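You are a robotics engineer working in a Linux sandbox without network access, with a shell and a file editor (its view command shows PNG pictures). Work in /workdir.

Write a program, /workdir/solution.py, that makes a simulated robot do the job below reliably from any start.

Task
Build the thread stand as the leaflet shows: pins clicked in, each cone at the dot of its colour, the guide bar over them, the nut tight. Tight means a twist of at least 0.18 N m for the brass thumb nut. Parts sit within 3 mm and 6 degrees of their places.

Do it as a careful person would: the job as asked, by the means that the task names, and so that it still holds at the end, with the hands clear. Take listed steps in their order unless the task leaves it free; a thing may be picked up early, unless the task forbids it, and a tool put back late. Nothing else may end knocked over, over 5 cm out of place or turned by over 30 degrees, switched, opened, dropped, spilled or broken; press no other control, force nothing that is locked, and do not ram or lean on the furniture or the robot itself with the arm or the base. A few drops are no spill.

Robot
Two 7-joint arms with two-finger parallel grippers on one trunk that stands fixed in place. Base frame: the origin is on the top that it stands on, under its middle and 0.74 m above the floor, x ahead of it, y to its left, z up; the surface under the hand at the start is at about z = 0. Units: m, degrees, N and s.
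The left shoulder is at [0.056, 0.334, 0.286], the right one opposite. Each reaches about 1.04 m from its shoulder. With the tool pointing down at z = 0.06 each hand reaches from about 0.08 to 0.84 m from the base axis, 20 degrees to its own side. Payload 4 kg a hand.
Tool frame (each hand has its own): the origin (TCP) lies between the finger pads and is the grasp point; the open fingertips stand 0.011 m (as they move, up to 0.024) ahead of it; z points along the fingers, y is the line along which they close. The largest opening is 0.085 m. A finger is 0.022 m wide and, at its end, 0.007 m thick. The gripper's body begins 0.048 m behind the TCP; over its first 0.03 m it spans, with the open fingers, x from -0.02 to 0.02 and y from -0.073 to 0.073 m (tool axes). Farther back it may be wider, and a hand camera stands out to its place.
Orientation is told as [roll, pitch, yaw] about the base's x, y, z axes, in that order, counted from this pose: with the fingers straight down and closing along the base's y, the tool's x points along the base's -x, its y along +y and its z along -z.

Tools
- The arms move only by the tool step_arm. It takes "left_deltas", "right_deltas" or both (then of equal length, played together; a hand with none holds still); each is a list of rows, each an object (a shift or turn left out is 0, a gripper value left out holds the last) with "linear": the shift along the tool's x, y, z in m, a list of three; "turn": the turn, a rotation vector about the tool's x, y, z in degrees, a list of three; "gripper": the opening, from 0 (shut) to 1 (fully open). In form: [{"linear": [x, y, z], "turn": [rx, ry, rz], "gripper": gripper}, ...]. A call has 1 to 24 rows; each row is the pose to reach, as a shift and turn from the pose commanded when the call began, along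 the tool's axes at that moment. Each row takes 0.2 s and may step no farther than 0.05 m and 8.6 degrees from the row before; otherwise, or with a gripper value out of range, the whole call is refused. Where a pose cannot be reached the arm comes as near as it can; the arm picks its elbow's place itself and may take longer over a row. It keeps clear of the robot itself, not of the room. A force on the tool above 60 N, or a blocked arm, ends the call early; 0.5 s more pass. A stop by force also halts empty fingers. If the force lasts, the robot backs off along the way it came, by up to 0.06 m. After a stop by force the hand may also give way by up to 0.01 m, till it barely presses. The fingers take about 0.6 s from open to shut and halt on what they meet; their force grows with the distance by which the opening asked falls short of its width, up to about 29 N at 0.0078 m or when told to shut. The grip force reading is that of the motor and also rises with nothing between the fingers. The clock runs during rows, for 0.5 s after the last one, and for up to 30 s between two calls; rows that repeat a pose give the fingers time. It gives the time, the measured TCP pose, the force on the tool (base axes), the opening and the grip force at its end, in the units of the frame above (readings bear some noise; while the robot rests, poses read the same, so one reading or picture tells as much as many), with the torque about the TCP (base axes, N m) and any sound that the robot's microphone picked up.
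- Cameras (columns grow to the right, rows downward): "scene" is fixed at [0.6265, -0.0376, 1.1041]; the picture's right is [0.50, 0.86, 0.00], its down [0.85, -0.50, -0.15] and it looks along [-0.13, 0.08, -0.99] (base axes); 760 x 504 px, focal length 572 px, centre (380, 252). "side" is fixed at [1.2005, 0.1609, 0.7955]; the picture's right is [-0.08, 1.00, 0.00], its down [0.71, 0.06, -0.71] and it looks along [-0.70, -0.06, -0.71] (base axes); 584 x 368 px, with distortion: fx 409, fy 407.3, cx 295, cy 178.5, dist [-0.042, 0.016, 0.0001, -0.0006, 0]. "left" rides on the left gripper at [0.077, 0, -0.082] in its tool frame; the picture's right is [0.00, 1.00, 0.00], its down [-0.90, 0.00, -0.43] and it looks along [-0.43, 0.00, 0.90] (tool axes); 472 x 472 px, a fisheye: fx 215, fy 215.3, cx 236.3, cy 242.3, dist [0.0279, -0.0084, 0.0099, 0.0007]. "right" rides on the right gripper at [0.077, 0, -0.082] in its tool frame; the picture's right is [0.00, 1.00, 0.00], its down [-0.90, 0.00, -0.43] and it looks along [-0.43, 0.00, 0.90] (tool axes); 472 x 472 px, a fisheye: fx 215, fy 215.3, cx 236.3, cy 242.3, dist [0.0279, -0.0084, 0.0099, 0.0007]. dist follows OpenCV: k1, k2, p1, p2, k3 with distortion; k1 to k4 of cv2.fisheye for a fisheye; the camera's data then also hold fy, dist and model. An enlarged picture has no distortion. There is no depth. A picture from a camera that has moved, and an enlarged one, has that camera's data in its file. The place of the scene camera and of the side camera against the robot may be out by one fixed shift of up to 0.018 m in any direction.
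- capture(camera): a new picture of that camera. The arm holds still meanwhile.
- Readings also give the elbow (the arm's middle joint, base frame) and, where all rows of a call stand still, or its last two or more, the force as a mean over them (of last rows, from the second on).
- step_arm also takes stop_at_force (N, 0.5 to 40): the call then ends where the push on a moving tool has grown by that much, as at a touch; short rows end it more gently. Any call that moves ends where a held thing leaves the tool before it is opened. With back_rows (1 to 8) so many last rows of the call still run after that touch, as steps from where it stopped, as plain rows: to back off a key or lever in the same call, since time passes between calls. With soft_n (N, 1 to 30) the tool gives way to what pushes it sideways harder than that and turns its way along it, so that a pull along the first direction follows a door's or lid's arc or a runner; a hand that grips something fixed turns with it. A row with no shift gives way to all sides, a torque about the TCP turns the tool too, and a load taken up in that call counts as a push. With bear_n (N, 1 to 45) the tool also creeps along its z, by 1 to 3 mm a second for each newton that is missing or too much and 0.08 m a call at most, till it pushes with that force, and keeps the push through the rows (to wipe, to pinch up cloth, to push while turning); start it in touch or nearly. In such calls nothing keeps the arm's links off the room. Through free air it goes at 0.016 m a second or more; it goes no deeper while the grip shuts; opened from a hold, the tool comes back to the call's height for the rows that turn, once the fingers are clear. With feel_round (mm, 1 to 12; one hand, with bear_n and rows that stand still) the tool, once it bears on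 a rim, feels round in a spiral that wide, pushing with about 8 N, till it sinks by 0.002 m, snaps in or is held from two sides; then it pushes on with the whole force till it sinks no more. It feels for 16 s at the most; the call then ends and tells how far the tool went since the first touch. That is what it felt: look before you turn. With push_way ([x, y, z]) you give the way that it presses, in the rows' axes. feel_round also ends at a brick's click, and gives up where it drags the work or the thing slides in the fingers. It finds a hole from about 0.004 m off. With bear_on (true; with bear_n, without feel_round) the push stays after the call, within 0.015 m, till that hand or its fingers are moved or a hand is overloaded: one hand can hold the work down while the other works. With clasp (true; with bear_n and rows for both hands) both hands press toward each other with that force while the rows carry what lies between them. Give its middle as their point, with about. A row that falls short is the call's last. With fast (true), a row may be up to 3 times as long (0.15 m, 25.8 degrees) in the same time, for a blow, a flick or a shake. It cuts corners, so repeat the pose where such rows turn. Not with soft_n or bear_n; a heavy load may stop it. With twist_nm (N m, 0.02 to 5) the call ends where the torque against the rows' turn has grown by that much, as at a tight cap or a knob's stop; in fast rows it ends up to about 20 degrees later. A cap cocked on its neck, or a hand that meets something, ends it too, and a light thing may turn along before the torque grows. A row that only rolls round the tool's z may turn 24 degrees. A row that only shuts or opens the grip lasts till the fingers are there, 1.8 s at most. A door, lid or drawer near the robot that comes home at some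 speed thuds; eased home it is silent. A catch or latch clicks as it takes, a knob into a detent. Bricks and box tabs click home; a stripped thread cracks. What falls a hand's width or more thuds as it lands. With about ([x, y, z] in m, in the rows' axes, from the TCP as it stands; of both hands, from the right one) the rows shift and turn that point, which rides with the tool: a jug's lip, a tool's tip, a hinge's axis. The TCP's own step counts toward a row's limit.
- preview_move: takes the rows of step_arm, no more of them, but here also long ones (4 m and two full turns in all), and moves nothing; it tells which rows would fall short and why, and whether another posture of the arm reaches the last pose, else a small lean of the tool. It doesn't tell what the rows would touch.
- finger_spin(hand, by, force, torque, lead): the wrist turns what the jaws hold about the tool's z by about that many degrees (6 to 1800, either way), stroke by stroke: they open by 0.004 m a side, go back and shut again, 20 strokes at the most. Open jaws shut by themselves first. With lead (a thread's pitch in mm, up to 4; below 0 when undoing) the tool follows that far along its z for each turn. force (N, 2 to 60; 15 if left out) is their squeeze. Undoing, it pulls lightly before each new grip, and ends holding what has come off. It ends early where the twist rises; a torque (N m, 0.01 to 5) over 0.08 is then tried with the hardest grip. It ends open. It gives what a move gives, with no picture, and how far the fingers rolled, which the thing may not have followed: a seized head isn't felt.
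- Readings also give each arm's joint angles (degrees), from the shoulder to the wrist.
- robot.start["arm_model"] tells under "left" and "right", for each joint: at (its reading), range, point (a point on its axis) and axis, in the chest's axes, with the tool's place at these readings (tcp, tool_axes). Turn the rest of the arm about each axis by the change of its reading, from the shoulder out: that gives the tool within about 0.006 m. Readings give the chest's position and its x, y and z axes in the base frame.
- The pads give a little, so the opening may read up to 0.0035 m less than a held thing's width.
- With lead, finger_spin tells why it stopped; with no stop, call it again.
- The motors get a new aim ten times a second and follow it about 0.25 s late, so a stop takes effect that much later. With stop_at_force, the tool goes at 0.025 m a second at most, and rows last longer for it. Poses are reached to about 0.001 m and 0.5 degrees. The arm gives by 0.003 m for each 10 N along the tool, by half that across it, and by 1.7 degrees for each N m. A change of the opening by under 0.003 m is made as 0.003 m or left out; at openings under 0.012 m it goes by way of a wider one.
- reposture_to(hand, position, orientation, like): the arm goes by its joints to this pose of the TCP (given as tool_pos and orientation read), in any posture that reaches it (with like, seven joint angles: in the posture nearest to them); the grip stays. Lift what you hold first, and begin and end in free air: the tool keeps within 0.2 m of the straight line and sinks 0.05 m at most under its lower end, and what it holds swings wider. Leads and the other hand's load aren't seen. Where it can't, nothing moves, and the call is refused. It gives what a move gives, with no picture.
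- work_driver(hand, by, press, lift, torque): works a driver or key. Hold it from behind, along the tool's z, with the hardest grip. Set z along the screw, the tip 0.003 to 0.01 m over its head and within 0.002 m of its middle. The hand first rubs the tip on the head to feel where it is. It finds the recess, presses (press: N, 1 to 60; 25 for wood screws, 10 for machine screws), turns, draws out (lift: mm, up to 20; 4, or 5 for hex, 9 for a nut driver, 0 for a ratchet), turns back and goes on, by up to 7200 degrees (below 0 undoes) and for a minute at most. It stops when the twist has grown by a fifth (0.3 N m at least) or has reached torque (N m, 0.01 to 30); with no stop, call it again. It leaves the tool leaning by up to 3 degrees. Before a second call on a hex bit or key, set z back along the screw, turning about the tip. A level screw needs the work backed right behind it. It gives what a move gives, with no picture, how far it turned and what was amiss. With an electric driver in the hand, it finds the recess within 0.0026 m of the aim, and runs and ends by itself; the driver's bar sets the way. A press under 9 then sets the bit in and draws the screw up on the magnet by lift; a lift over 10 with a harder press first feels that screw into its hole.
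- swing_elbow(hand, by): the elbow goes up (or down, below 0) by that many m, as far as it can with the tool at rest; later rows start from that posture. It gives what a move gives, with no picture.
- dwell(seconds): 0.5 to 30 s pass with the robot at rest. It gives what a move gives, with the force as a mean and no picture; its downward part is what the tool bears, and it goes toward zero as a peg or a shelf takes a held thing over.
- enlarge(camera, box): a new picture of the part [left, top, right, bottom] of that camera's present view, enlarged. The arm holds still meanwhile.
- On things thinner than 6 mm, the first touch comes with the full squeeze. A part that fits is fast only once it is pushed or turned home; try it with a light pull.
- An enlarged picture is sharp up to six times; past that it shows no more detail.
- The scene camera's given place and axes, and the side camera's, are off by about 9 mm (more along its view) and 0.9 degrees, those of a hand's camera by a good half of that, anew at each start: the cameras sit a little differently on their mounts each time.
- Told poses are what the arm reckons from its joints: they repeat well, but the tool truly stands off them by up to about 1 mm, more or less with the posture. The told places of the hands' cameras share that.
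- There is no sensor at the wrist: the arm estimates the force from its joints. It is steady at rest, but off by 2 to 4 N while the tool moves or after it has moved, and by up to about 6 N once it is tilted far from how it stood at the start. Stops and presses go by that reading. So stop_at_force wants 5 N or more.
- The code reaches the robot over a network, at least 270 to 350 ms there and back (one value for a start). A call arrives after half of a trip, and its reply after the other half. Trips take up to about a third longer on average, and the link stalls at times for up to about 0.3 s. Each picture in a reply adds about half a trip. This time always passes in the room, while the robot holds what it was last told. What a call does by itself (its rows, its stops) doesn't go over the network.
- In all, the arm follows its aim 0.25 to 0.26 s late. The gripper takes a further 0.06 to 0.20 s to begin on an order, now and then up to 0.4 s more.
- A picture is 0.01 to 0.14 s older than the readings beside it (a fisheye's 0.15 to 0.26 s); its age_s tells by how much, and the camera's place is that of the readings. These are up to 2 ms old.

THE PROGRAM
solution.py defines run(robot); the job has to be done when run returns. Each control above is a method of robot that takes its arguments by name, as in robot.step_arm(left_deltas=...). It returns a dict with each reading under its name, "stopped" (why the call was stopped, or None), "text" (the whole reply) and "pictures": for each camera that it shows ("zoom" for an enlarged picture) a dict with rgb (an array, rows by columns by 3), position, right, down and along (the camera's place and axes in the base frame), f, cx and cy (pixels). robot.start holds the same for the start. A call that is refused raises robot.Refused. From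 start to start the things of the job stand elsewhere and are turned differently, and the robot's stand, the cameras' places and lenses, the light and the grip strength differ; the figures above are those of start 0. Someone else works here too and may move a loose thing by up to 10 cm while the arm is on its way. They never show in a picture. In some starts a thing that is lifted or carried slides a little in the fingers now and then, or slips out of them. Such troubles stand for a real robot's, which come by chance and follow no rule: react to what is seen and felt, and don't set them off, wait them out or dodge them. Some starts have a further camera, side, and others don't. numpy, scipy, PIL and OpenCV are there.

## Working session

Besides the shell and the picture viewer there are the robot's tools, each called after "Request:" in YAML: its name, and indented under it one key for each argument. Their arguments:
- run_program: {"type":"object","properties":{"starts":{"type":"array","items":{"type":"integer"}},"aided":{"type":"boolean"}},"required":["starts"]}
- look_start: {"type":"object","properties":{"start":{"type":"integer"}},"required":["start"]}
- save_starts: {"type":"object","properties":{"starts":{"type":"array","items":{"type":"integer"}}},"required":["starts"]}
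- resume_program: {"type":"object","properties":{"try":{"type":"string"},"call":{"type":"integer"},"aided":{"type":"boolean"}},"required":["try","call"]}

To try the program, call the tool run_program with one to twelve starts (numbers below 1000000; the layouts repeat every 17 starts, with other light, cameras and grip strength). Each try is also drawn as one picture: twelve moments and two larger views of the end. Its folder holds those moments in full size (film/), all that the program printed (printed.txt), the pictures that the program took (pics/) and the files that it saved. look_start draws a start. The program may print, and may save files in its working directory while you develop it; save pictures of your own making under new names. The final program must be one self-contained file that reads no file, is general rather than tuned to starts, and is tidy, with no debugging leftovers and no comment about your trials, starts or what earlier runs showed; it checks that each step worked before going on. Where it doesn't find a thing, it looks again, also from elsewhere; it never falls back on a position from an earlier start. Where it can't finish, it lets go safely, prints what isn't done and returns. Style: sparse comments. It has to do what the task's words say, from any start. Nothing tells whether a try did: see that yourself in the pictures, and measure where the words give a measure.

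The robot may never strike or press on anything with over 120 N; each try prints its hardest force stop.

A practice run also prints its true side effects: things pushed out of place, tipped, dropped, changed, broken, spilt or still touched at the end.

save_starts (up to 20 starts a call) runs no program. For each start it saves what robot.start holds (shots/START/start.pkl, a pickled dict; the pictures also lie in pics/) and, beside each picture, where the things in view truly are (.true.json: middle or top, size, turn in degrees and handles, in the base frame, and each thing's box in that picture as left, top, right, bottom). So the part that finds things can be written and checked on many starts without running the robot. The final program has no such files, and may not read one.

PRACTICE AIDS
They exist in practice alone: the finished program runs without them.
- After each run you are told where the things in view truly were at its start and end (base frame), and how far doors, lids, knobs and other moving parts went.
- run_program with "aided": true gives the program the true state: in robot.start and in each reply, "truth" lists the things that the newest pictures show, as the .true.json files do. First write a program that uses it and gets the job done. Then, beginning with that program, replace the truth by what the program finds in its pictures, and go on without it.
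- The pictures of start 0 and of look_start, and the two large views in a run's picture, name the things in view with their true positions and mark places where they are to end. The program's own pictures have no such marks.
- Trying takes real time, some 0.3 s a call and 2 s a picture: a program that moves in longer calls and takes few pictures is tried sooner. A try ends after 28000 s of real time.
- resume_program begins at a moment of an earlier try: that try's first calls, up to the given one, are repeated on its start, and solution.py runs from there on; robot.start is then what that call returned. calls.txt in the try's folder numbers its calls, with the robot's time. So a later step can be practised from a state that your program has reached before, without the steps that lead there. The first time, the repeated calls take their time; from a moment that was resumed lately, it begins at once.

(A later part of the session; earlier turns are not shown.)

```bash
cd /workdir && ls && wc -l src/*.py dev/* && cat src/a_geom.py src/b_parts.py
```

```text
__pycache__
dev
pics
runs
shots
solution.py
src
start0
tmp
  156 src/a_geom.py
  162 src/b_parts.py
  245 src/c_vision.py
  213 src/d_arm.py
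  226 src/e_cell.py
  419 src/f_job.py
   28 dev/core0.py
   81 dev/core1.py
   91 dev/debug.py
    3 dev/lg.sh
    2 dev/mk.sh
   15 dev/mont.py
    8 dev/off.py
   11 dev/res.sh
    3 dev/sm.sh
    3 dev/sub.py
   31 dev/vis0.py
   46 dev/x1.py
  100 dev/x2.py
   20 dev/x3.py
   14 dev/x4.py
   14 dev/x5.py
 1891 total
"""Builds the thread stand: pins, cone holders, cones, mast, guide bar, thumb nut."""
import itertools
import math

import cv2
import numpy as np
from scipy import ndimage
from scipy.optimize import least_squares
from scipy.spatial import ConvexHull
from scipy.spatial.transform import Rotation

MM = 0.001
UP = np.array([0.0, 0.0, 1.0])
HANDS = ("left", "right")
TOOL_DOWN = np.diag([-1.0, 1.0, -1.0])


class Trouble(Exception):
    """A step did not work; it may be tried again."""


def wrap(angle, period=360.0):
    return (angle + period / 2) % period - period / 2


def unit(v):
    return v / (np.linalg.norm(v, axis=-1, keepdims=True) + 1e-12)


def heading(v):
    return math.degrees(math.atan2(v[1], v[0]))


def rot(axis, degrees):
    x, y, z = axis
    k = np.array([[0.0, -z, y], [z, 0.0, -x], [-y, x, 0.0]])
    a = math.radians(degrees)
    return np.eye(3) + math.sin(a) * k + (1 - math.cos(a)) * k @ k


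def turn_of(matrix):
    return Rotation.from_matrix(matrix).as_rotvec(degrees=True)


class Pose:
    def __init__(self, p, R=None):
        self.p = np.array(p, float)
        self.R = np.eye(3) if R is None else np.array(R, float)

    def __mul__(self, other):
        return Pose(self.p + self.R @ other.p, self.R @ other.R)

    def __call__(self, points):
        return np.asarray(points, float) @ self.R.T + self.p

    def inv(self):
        return Pose(-self.R.T @ self.p, self.R.T)

    def moved(self, shift):
        return Pose(self.p + shift, self.R)

    def raised(self, dz):
        return self.moved(UP * dz)

    def nudged(self, step):
        """Shifted and turned (radians) along its own axes."""
        return self * Pose(step[:3], Rotation.from_rotvec(step[3:6]).as_matrix())

    def toward(self, other, share):
        turn = Rotation.from_rotvec(turn_of(self.R.T @ other.R) * share, degrees=True)
        return Pose(self.p + (other.p - self.p) * share, self.R @ turn.as_matrix())

    def gap(self, other):
        return np.linalg.norm(self.p - other.p), np.linalg.norm(turn_of(self.R.T @ other.R))

    @property
    def yaw(self):
        return heading(self.R[:, 0])

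    @property
    def tilt(self):
        return math.degrees(math.acos(np.clip(self.R[2, 2], -1, 1)))


def scatter(pose, spans, steps):
    """Poses within the spans along (m) and about (degrees) a pose's axes, itself first."""
    ranges = [sorted(np.arange(-round(span / step), round(span / step) + 1) * step, key=abs) for span, step in zip(spans, steps)]
    turns = Rotation.from_rotvec(list(itertools.product(*ranges[3:])), degrees=True).as_matrix()
    shifts = pose(list(itertools.product(*ranges[:3])))
    return [Pose(p, R) for R in pose.R @ turns for p in shifts]


def upright(p, yaw=0.0):
    return Pose(p, rot(UP, yaw))


def tool_pose(p, yaw, lean=0.0):
    """Fingers down; a lean above 0 lifts the side with the camera."""
    return Pose(p, rot(UP, yaw) @ rot((0, 1, 0), lean) @ TOOL_DOWN)


class Kinematics:
    """One arm's joints, for planning with the elbow up."""

    def __init__(self, start, hand):
        model = start["arm_model"][hand]
        chest = Pose(start["chest position"], np.array(start["chest axes"]).T)
        self.at = np.array(model["at"], float)
        self.low, self.high = np.array(model["range"], float).T
        self.points = chest(model["point"])
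        self.axes = unit(np.array(model["axis"], float) @ chest.R.T)
        self.tool = chest * Pose(model["tcp"], Rotation.from_matrix(np.array(model["tool_axes"]).T).as_matrix())
        self.shoulder = np.array([*self.points[0, :2], self.points[1, 2]])
        self.upper = np.linalg.norm(self.points[3] - self.points[1])
        self.fore = np.linalg.norm(self.points[5] - self.points[3])
        self.hand = np.linalg.norm(self.tool.p - self.points[5])
        self.home = np.array([0.0, 30.0, 0.0, 80.0, 0.0, 70.0, 0.0])

    def forward(self, q):
        R, t = np.eye(3), np.zeros(3)
        points, axes = np.empty((7, 3)), np.empty((7, 3))
        for i in range(7):
            points[i], axes[i] = R @ self.points[i] + t, R @ self.axes[i]
            turn = rot(axes[i], q[i] - self.at[i])
            R, t = turn @ R, turn @ (t - points[i]) + points[i]
        return Pose(t, R) * self.tool, points, axes

    def solve(self, pose):
        """Joint angles with the elbow up, or None where the pose is out of reach."""
        to_wrist = pose.p - pose.R[:, 2] * self.hand - self.shoulder
        reach = np.linalg.norm(to_wrist)
        if not abs(self.upper - self.fore) + 0.02 < reach < self.upper + self.fore - 0.004:
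            return None
        q = self.home.copy()
        _, points, axes = self.forward(q)
        q[0] = wrap(heading(to_wrist) - heading(np.cross(axes[1], UP))) * np.sign(axes[0, 2])
        q[3] = math.degrees(math.acos((reach ** 2 - self.upper ** 2 - self.fore ** 2) / (2 * self.upper * self.fore)))
        q[1] = math.degrees(math.acos(to_wrist[2] / reach) - math.asin(self.fore * math.sin(math.radians(q[3])) / reach))
        _, points, axes = self.forward(q)
        fore, z = unit(points[5] - points[3]), pose.R[:, 2]
        bend = math.degrees(math.acos(np.clip(fore @ z, -1, 1)))
        q[5] = bend
        q[4] = self._angle(axes[4], self.forward(q)[0].R[:, 2], z)
        now, _, axes = self.forward(q)
        q[6] = self._angle(axes[6], now.R[:, 0], pose.R[:, 0])
        return q

    @staticmethod
    def _angle(axis, a, b):
        return math.degrees(math.atan2(axis @ np.cross(a, b), a @ b - (a @ axis) * (b @ axis)))

    def margin(self, q):
        """Degrees to the nearest joint limit or stretched elbow."""
        if q is None:
            return -99.0
        return min((q - self.low).min(), (self.high - q).min(), q[3] - 15, q[5] - 5, 100 - abs(q[4]))


# Shapes of the parts, given in mm with z up from the part's foot. An edge is a row of
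# point, tangent, polarity (+1: darker inside, -1: brighter inside, 0: either) and weight.

def circle(x, y, z, r, polarity=0, weight=1.0):
    a = np.linspace(0, 2 * np.pi, int(np.clip(5 * r, 20, 56)), endpoint=False)
    c, s, o = np.cos(a), np.sin(a), np.ones_like(a)
    return np.c_[(x + r * c) * MM, (y + r * s) * MM, z * MM * o, -s, c, 0 * o, polarity * o, weight * o]


def line(a, b, polarity=0, weight=1.0, count=None):
    a, b = np.array(a, float), np.array(b, float)
    count = count or int(np.clip(np.linalg.norm(b - a) / 5, 7, 36))
    t = np.linspace(0.15, 0.85, count)[:, None] if count <= 8 else (np.arange(count)[:, None] + 0.5) / count
    return np.c_[(a + (b - a) * t) * MM, np.tile([*unit(b - a), polarity, weight], (count, 1))]


def outline(corners, z, polarity=0, weight=1.0):
    return np.vstack([line((*a, z), (*b, z), polarity, weight) for a, b in zip(corners, corners[1:] + corners[:1])])


def rectangle(x, y, z, hx, hy, polarity=0, weight=1.0):
    return outline([(x - hx, y - hy), (x + hx, y - hy), (x + hx, y + hy), (x - hx, y + hy)], z, polarity, weight)


class Part:
    """boxes: (x, y, half x, half y, z0, z1); rounds: (z0, z1, r0, r1) about the z axis."""

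    def __init__(self, name, top, edges, boxes=(), rounds=(), period=0, flanks=()):
        self.name, self.top, self.period = name, top * MM, period
        self.edges = np.vstack(edges)
        self.boxes, self.rounds, self.flanks = (np.array(s, float) * MM for s in (boxes, rounds, flanks))
        self.radius = np.linalg.norm(self.edges[:, :2], axis=1).max()
        balls = []
        for z0, z1, r0, r1 in self.rounds:
            for t, a in itertools.product(np.linspace(0, 1, 2 + int((z1 - z0) / 0.02)), np.arange(8) * np.pi / 4):
                r = r0 + (r1 - r0) * t
                balls.append((r * math.cos(a), r * math.sin(a), z0 + (z1 - z0) * t, 0))
            balls.append((0, 0, z0, 0))
        for x, y, hx, hy, z0, z1 in self.boxes:
            spans = ((x - hx, x + hx), (y - hy, y + hy), (z0, z1), (0, 0))
            balls += itertools.product(*({*np.linspace(a, b, 2 + int((b - a) / 0.02))} for a, b in spans))
        self.balls = np.array(balls)
        self.middle = (self.balls.min(0) + self.balls.max(0))[:3] / 2

    def distance(self, points):
        x, y, z = np.moveaxis(points, -1, 0)
        nearest = np.full(x.shape, 9.0)
        gaps = [(abs(x - cx) - hx, abs(y - cy) - hy, abs(z - (z0 + z1) / 2) - (z1 - z0) / 2)
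                for cx, cy, hx, hy, z0, z1 in self.boxes]
        gaps += [(np.hypot(x, y) - np.interp(z, (z0, z1), (r0, r1)), abs(z - (z0 + z1) / 2) - (z1 - z0) / 2)
                 for z0, z1, r0, r1 in self.rounds]
        for gap in map(np.array, gaps):
            outside = np.sqrt((np.maximum(gap, 0) ** 2).sum(0))
            nearest = np.minimum(nearest, outside + np.minimum(gap.max(0), 0))
        return nearest

    def edges_from(self, eye):
        """The fixed edges and the outlines of the round flanks as seen from a point."""
        edges = [self.edges]
        for z0, z1, r0, r1 in self.flanks:
            cosine = (r0 + (r1 - r0) / (z1 - z0) * (eye[2] - z0)) / max(np.hypot(*eye[:2]), 1e-6)
            if abs(cosine) < 0.8:
                for a in math.atan2(eye[1], eye[0]) + math.acos(cosine) * np.array([1, -1]):
                    c, s = math.cos(a), math.sin(a)
                    ends = np.array([[r0 * c, r0 * s, z0], [r1 * c, r1 * s, z1]]) / MM
                    edges.append(line(*ends, count=18))
        return np.vstack(edges)


PLATE_TOP = 20 * MM
HOLES = [np.array([x, 0.0, 20.0]) * MM for x in (-78, 0, 78)]
DOTS = [np.array([x, -37.4, 20.3]) * MM for x in (-78, 0, 78)]
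SOCKET = np.array([0.0, 65.0, 48.0]) * MM
PIN_SEATS = [np.array([x, 0.0, 6.0]) * MM for x in (-75, -28, 19)]
MAST_SEAT = np.array([72.0, 0.0, 4.0]) * MM
SHOULDER = 225 * MM
REST_TOP = 14 * MM

BASE = Part(
    "base", 20,
    [circle(x, 0, 20, 5.2, 1) for x in (-78, 0, 78)] + [circle(x, -37.4, 20.3, 6) for x in (-78, 0, 78)]
    + [rectangle(0, 65, 48, 7.2, 7.2, 1), rectangle(0, 19.3, 20, 118, 67, 0, 0.15),
       rectangle(0, 19.3, 0, 118, 67, 0, 0.05)],
    boxes=[(0, 19.3, 118, 67, 0, 20), (0, 65, 13.7, 13.7, 20, 48)], period=360)
BLOCK = Part(
    "pin block", 26, [rectangle(0, 0, 26, 100, 35), rectangle(0, 0, 0, 100, 35, 0, 0.3)],
    boxes=[(0, 0, 100, 35, 0, 26)], period=180)
PIN = Part(
    "pin", 90, [circle(0, 0, 90, 4), circle(0, 0, 89, 5), circle(0, 0, 1, 5)],
    rounds=[(0, 89, 5, 5), (89, 90, 5, 4)], flanks=[(2, 86, 5, 5)])
HOLDER = Part(
    "cone holder", 50,
    [circle(0, 0, 50, 5.3, 1), circle(0, 0, 50, 12, 0, 0.3), circle(0, 0, 4.3, 26)],
    rounds=[(0, 4, 26, 26), (4, 46, 19.5, 14.3), (46, 50, 14.3, 12)], flanks=[(14, 44, 18.3, 14.55)])
CONE = Part(
    "cone", 105,
    [circle(0, 0, 105, 8.1, 1), circle(0, 0, 104.4, 11, 0, 0.3), circle(0, 0, 90, 19.8, 0, 0.4), circle(0, 0, 10, 29, 0, 0.4)],
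    rounds=[(0, 10, 23, 22), (10, 90, 29, 19.8), (90, 105, 12.5, 11)], flanks=[(14, 86, 28.5, 20.3)])
MAST = Part(
    "mast", 225,
    [rectangle(0, 0, 225, 7, 7), rectangle(0, 0, 1, 7, 7), circle(0, 0, 245, 1.8, 0, 0.3)]
    + [line((x, y, 2), (x, y, 222)) for x in (-7, 7) for y in (-7, 7)],
    boxes=[(0, 0, 7, 7, 0, 225), (0, 0, 4.5, 4.5, 225, 234)], rounds=[(234, 245, 3, 3)], period=90)
STUD = Part(
    "stud", 245, [circle(0, 0, 245, 1.8), circle(0, 0, 243.8, 3, 0, 0.5), circle(0, 0, 234.3, 3, 0, 0.5)],
    rounds=[(234, 243.8, 3, 3), (243.8, 245, 3, 1.8)], flanks=[(235, 243, 3, 3)])
BAR = Part(
    "guide bar", 10,
    [circle(x, -65, 10.3, r, p) for x in (-78, 0, 78) for r, p in ((5.2, -1), (2.5, 1))]
    + [rectangle(0, 0, 10, 4.7, 4.7, 0, 0.3),
       outline([(-88, -72), (88, -72), (88, -58), (12, -58), (12, 12), (-12, 12), (-12, -58), (-88, -58)], 10, 0, 0.3)],
    boxes=[(0, -65, 88, 7, 0, 10), (0, -23, 12, 35, 0, 10)], period=360)
NUT = Part(
    "nut", 15, [circle(0, 0, 15, 3.2, 1), circle(0, 0, 15, 13.8, 0, 0.5), circle(0, 0, 3.4, 13.7, 0, 0.2)],
    rounds=[(0, 3, 7, 7), (3, 15, 13.8, 13.8)])


class Thing:
    """A part at a place: loose, or fixed to the thing or hand that carries it."""

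    def __init__(self, part, pose, parent=None, colour=None):
        self.part, self.local, self.parent, self.colour = part, pose, parent, colour

    @property
    def pose(self):
        return self.parent.pose * self.local if self.parent else self.local

    def put(self, pose, parent=None):
        self.parent, self.local = parent, parent.pose.inv() * pose if parent else pose

    @property
    def points(self):
        return self.pose(self.part.balls[:, :3])

    def distance(self, points):
        return self.part.distance(self.pose.inv()(points))

    def __str__(self):
        return f"{self.colour} {self.part.name}" if self.colour else self.part.name


def fingertip(opening):
    """How far the fingertips stand ahead of the TCP."""
    return 0.011 + math.sqrt(0.05715 ** 2 - (opening / 2 - 0.0057) ** 2) - 0.0437


def hand_balls(opening):
    """The hand as balls (x, y, z, radius) in the tool frame; the pads come first."""
    y, tip = opening / 2 / MM, fingertip(opening) / MM
    pads = [(x, y + 3.7, tip - z, 3.7) for x in (-7.5, 0, 7.5) for z in (3.5, 11, 18.5, 26, 33.5)]
    side = [(x, y + 9, tip - z, 5.5) for x in (-6, 6) for z in (11, 20, 29)]
    for t in np.linspace(0, 1, 5):
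        side += [(x, y + 22 + (38 - y) * t, (tip - 43) * (1 - t) - 82 * t, 9.5) for x in (-6, 6)]
        side += [(x, y + 10 + (3 - y) * t, (tip - 43) * (1 - t) - 76 * t, 9) for x in (-11, 11)]
    side += [(0, 14, -65, 20), (0, 34, -76, 18), (0, 14, -100, 27), (-41, 7, -88, 14), (-41, 7, -103, 14),
             (62, 32, -146, 18), (62, 10, -146, 18)]
    middle = [(0, 0, -z, r) for z, r in ((120, 39), (150, 39), (185, 40), (225, 44), (270, 48), (310, 50))]
    middle += [(73, 0, -95, 17), (87, 0, -92, 17), (50, 0, -110, 12)]
    mirror = np.array([1, -1, 1, 1])
    return np.vstack([pads, pads * mirror, side, side * mirror, middle]) * MM
```

```bash
cd /workdir && cat src/c_vision.py
```

```text
def picture_pose(picture):
    axes = np.array([picture["right"], picture["down"], picture["along"]], float).T
    return Pose(picture["position"], Rotation.from_matrix(axes).as_matrix())


def lens(picture, points):
    """Pixels of points given in the camera's own frame."""
    x, y, z = np.moveaxis(points, -1, 0)
    if picture.get("model") == "fisheye":
        r = np.hypot(x, y) + 1e-12
        angle = np.arctan2(r, z)
        scale = angle * np.polyval([*picture["dist"][3::-1], 1], angle ** 2) / r
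    else:
        scale = 1 / np.maximum(z, 1e-4)
    fx, fy = picture["f"], picture.get("fy", picture["f"])
    return np.stack([picture["cx"] + fx * x * scale, picture["cy"] + fy * y * scale], -1)


def apart(part, a, b):
    """How far a part moves at most from one pose to the other."""
    return np.linalg.norm(a(part.balls[:, :3]) - b(part.balls[:, :3]), axis=1).max()


def edge_field(rgb):
    """The direction of the edges, as unit vectors at twice their angle."""
    gx, gy = (cv2.Sobel(rgb, cv2.CV_32F, *order) / 8 for order in ((1, 0), (0, 1)))
    power = (gx * gx + gy * gy).sum(-1) + 16
    return np.dstack([(gx * gx - gy * gy).sum(-1), 2 * (gx * gy).sum(-1)]) / power[..., None]


class Fit:
    def __init__(self, pose, support=0.0, seen=0.0, spread=None):
        self.pose, self.support, self.seen, self.spread = pose, support, seen, spread

    def good(self, support=0.7, seen=0.3):
        return self.support >= support and self.seen >= seen


class View:
    """A picture with its camera's corrected place; balls are the fingers that block it."""

    def __init__(self, picture, correction=np.zeros(6), balls=()):
        self.picture, self.balls = picture, balls
        self.told = picture_pose(picture)
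        self.camera = self.told.nudged(correction)
        self.rgb = cv2.GaussianBlur(np.asarray(picture["rgb"], np.float32), (0, 0), 0.6)

    def project(self, points):
        return lens(self.picture, self.camera.inv()(points))

    def pixel(self, point):
        return max(self.camera.inv()(point)[2], 0.02) / self.picture["f"]

    def shows(self, points, border=4):
        uv = self.project(points)
        return ((uv > border) & (uv < np.array(self.rgb.shape[1::-1]) - border)).all(-1)

    def sample(self, uv):
        flat = (uv.reshape(-1, uv.shape[-2], 2) - 0.5).astype(np.float32)
        colours = [ndimage.map_coordinates(self.rgb[..., k], flat[..., ::-1].transpose(2, 0, 1), order=1,
                                           mode="nearest") for k in range(3)]
        return np.stack(colours, -1).reshape(*uv.shape[:-1], 3)

    def colour(self, pose, edges):
        points = pose(edges[:, :3])
        return np.median(self.sample(self.project(points)[None])[0], axis=0)

    def free(self, points, own, others):
        """Which points nothing hides."""
        rays = unit(self.camera.p - points)
        free = self.shows(points)
        for *centre, radius in self.balls:
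            offset = centre - points
            along = (offset * rays).sum(1)
            free &= (along < 0) | ((offset ** 2).sum(1) - along ** 2 > (radius + 0.7 * MM) ** 2)
        steps = np.r_[1, 2, 3.5, 5, 7, np.arange(10, 130, 4), np.arange(130, 280, 6)] * MM
        march = points[:, None] + rays[:, None] * steps[:, None]
        free &= (own.distance(march) > -0.25 * MM).all(1)
        low, high = march[..., :2].min((0, 1)), march[..., :2].max((0, 1))
        for other in others:
            reach = other.part.radius + other.part.top * math.sin(math.radians(other.pose.tilt)) + 0.01
            if (other.pose.p[:2] > low - reach).all() and (other.pose.p[:2] < high + reach).all():
                free &= (other.distance(march) > np.minimum(1.5 * MM, 0.2 * steps) - 0.5 * MM).all(1)
        return free

    def find_edges(self, points, tangents, polarity, reach):
        """Looks across each edge; gives the pixels found, the normals and which were found."""
        uv = self.project(points)
        along = unit(self.project(points + tangents * 1e-4) - uv)
        normal = np.c_[-along[:, 1], along[:, 0]]
        offsets = np.arange(-math.ceil(2 * reach) - 3, math.ceil(2 * reach) + 3.5) / 2
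        strip = uv[:, None, None] + np.array([-1.2, 0, 1.2])[:, None, None] * along[:, None, None]
        colours = self.sample(strip + offsets[:, None] * normal[:, None, None])
        across = (colours[:, :, 4:] - colours[:, :, :-4]).mean(1) / 2
        sideways = np.linalg.norm(colours[:, 2, 2:-2] - colours[:, 0, 2:-2], axis=-1) / 2.4
        size = np.linalg.norm(across, axis=-1)
        strength = np.where(polarity[:, None] == 0, size, across.sum(-1) / math.sqrt(3) * polarity[:, None])
        offsets = offsets[2:-2]
        peak = (strength[:, 1:-1] >= strength[:, :-2]) & (strength[:, 1:-1] > strength[:, 2:])
        peak &= (strength[:, 1:-1] > 2.5) & (sideways[:, 1:-1] < 0.6 * size[:, 1:-1] + 0.7)
        merit = peak * np.sqrt(abs(strength[:, 1:-1])) * np.exp(-0.7 * (offsets[1:-1] / reach) ** 2)
        rows, best = np.arange(len(uv)), merit.argmax(1) + 1
        a, b, c = (strength[rows, best + k] for k in (-1, 0, 1))
        offset = offsets[best] + 0.25 * np.clip((c - a) / np.maximum(2 * b - a - c, 1e-6), -1, 1)
        return uv + normal * offset[:, None], normal, merit.max(1) > 0

    def fit(self, part, pose, slack, reach=4 * MM, others=()):
        """Fits a part's edges. slack: how far it may be off along (m) and about (degrees) its axes."""
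        slack = np.maximum(np.r_[slack[:3], np.radians(slack[3:])], 1e-6)
        step, pixel = np.zeros(6), self.pixel(pose(part.middle))
        reach = max(reach / pixel, 2.5)
        for stage, span in enumerate((reach, reach * 0.6, max(reach / 3, 2), max(reach / 6, 1.5), 1.5)):
            now = pose.nudged(step)
            if stage in (0, 2):
                edges = part.edges_from(now.inv()(self.camera.p))
                total = edges[:, 7].sum()
                riders = [Thing(t.part, now * t.local) if getattr(t.parent, "part", None) is part else t for t in others]
                edges = edges[self.free(now(edges[:, :3]), Thing(part, now), riders)]
                if len(edges) < 8:
                    return Fit(pose)
            found, normal, valid = self.find_edges(now(edges[:, :3]), edges[:, 3:6] @ now.R.T, edges[:, 6], span)

            def misses(x):
                return ((self.project(pose.nudged(x)(edges[:, :3])) - found) * normal).sum(1)

            miss = misses(step)
            slopes = np.array([(misses(step + d) - miss) / 1e-5 for d in np.eye(6) * 1e-5]).T
            change = np.zeros(6)
            for scale in np.maximum(span * np.array([1, 0.5, 0.3, 0.25, 0.25]), 0.5):
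                weight = valid * edges[:, 7] / (1 + ((miss + slopes @ change) / scale) ** 2) ** 2 / (2 * scale) ** 2
                normal_matrix = slopes.T @ (slopes * weight[:, None]) + np.diag(slack ** -2)
                change = -np.linalg.solve(normal_matrix, slopes.T @ (weight * miss) + step / slack ** 2)
            step += change
        hit = valid & (abs(misses(step)) < max(1.0, 0.3 * MM / pixel))
        weight = edges[:, 7]
        spread = np.sqrt(np.diag(np.linalg.inv(normal_matrix)))
        return Fit(pose.nudged(step), weight[hit].sum() / weight.sum(), weight.sum() / total, spread)

    def rank(self, edges, shifts, turns, blur):
        """How well the edges match the picture at each of many poses."""
        field = cv2.GaussianBlur(edge_field(self.rgb), (0, 0), blur)
        scores = []
        for first in range(0, len(shifts), 2000):
            p, R = shifts[first:first + 2000], turns[first:first + 2000]
            points = np.einsum("nij,kj->nki", R, edges[:, :3]) + p[:, None]
            uv = self.project(points)
            tx, ty = np.moveaxis(unit(self.project(points + np.einsum("nij,kj->nki", R, edges[:, 3:6]) * 1e-4) - uv), -1, 0)
            seen = cv2.remap(field, (uv - 0.5).astype(np.float32), None, cv2.INTER_LINEAR)
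            scores.append((seen[..., 0] * (ty * ty - tx * tx) - seen[..., 1] * 2 * tx * ty) @ edges[:, 7])
        return np.concatenate(scores) / edges[:, 7].sum()

    def best_of(self, part, poses, slack, others=(), most=5):
        """Fits a part from the likeliest of many poses around the first."""
        edges = part.edges_from(poses[0].inv()(self.camera.p))
        edges = edges[self.free(poses[0](edges[:, :3]), Thing(part, poses[0]), others)]
        if len(edges) < 8:
            return Fit(poses[0])
        blur = max(1.0, 0.5 * MM / self.pixel(poses[0](part.middle)))
        scores = self.rank(edges, np.array([p.p for p in poses]), np.array([p.R for p in poses]), blur)
        starts = []
        for i in np.argsort(-scores)[:200]:
            if len(starts) < most and all(apart(part, poses[i], other) > 2.5 * MM for other in starts):
                starts.append(poses[i])
        return max((self.fit(part, pose, slack, 1.5 * MM, others) for pose in starts), key=lambda f: f.support)

    def candidates(self, part, centre, radius, foot=0.0, yaws=None, most=6):
        """Likely upright places of a part, from the edges of its top face."""
        z = foot + part.top
        edges = part.edges[abs(part.edges[:, 2] - part.top) < MM]
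        fine = max(0.8 * self.pixel([*centre[:2], z]), 0.4 * MM)
        shrink = max(1, round((1.8 if part.radius > 0.05 else 0.6) * MM / fine))
        cell = fine * shrink
        size = cv2.getOptimalDFTSize(int(2 * (radius + part.radius) / cell) + 8)
        axis = (np.arange(size * shrink) - (size // 2 + 0.5) * shrink + 0.5) * fine
        grid = np.stack(np.broadcast_arrays(centre[0] + axis[None], centre[1] + axis[:, None], z), -1)
        uv = (self.project(grid) - 0.5).astype(np.float32)
        flat = cv2.remap(self.rgb, uv[..., 0], uv[..., 1], cv2.INTER_LINEAR, borderMode=cv2.BORDER_REPLICATE)
        field = cv2.resize(edge_field(flat) * self.shows(grid, 1)[..., None], (size, size), interpolation=cv2.INTER_AREA)
        spectrum = cv2.dft(cv2.GaussianBlur(field, (0, 0), 0.8), flags=cv2.DFT_COMPLEX_OUTPUT)
        if yaws is None:
            yaws = np.arange(0, part.period, 2.5 if part.radius > 0.05 else 6) if part.period else [0]
        best, best_yaw = np.zeros((size, size), np.float32), np.zeros((size, size))
        for yaw in yaws:
            turn = rot(UP, yaw)
            at, tangent = np.round(edges[:, :3] @ turn.T / cell).astype(int), edges[:, 3:6] @ turn.T
            stencil = np.zeros((size, size, 2), np.float32)
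            tx, ty = tangent[:, 0], tangent[:, 1]
            np.add.at(stencil, (at[:, 1] % size, at[:, 0] % size), np.c_[ty * ty - tx * tx, -2 * tx * ty] / len(edges))
            product = cv2.mulSpectrums(spectrum, cv2.dft(stencil, flags=cv2.DFT_COMPLEX_OUTPUT), 0, conjB=True)
            score = cv2.idft(product, flags=cv2.DFT_SCALE)[..., 0]
            best_yaw[score > best] = yaw
            best = np.maximum(best, score)
        axis = (np.arange(size) - size // 2) * cell
        best *= np.hypot(axis[None], axis[:, None]) <= radius
        peaks = (best == ndimage.maximum_filter(best, int(6 * MM / cell) | 1)) & (best > max(0.14, 0.45 * best.max()))
        ranked = sorted(zip(*np.nonzero(peaks)), key=lambda ij: -best[ij])[:most]
        return [upright([centre[0] + axis[j], centre[1] + axis[i], foot], best_yaw[i, j]) for i, j in ranked]

    def find(self, part, centre, radius, foot=0.0, others=(), depth=1.0 * MM, yaws=None, most=6):
        """All upright parts of a kind near a place, the best first."""
        slack = [5 * MM, 5 * MM, depth, 0, 0, 3 if part.period else 0]
        reach = (4 if part.radius > 0.05 else 1.5) * MM
        fits = [self.fit(part, pose, slack, reach, others) for pose in self.candidates(part, centre, radius, foot, yaws, most)]
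        return sorted((f for f in fits if f.seen > 0.25), key=lambda f: -f.support)


def name_colour(sample, neutral):
    r, g, b = sample / np.maximum(neutral, 1)
    if b > 1.35 * r:
        return "blue"
    if r > 1.5 * b and r > 0.4:
        return "yellow" if g - b > 0.4 * (r - b) else "red"
    return "black"


def cone_colour(view, pose):
    return name_colour(view.colour(pose, circle(0, 0, 91, 16.5)), view.colour(pose, circle(0, 0, 105, 9.6)))


def dot_colours(view, pose):
    return [name_colour(view.colour(pose, circle(*dot / MM, 3)), view.colour(pose, circle(*dot / MM, 8.3))) for dot in DOTS]


def looks_right(view, part, pose):
    """Tells a part from a chance match of edges by its shades."""
    def shade(*shape):
        return view.colour(pose, shape[0](*shape[1:]))

    if part is BASE:
        return shade(circle, 0, 0, 20, 2).sum() < 0.8 * shade(circle, 0, 0, 20, 9).sum()
    if part is BLOCK:
        inside, around = shade(rectangle, 0, 0, 26, 90, 25), shade(rectangle, 0, 0, 0, 125, 60)
        return inside[0] > 1.15 * inside[2] and inside[0] > 1.08 * inside[1] and 0.2 < inside[1] / around[1] < 0.85
    if part is BAR:
        stem, eyelets = shade(rectangle, 0, -30, 10, 6, 15), [shade(circle, x, -65, 10, 3.8) for x in (-78, 0, 78)]
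        crossbar = shade(rectangle, 0, -65, 10, 65, 3)
        return min(map(sum, eyelets)) > 1.2 * stem.sum() and np.ptp(stem / (crossbar + 1)) < 0.3 * stem.sum() / crossbar.sum()
    if part is NUT:
        face = shade(circle, 0, 0, 15, 9)
        return shade(circle, 0, 0, 15, 1.2).sum() < 0.7 * face.sum() and face[0] >= face[2]
    if part is HOLDER:
        return shade(circle, 0, 0, 50, 2.5).sum() < 0.7 * shade(circle, 0, 0, 50, 8.5).sum()
    return True
```

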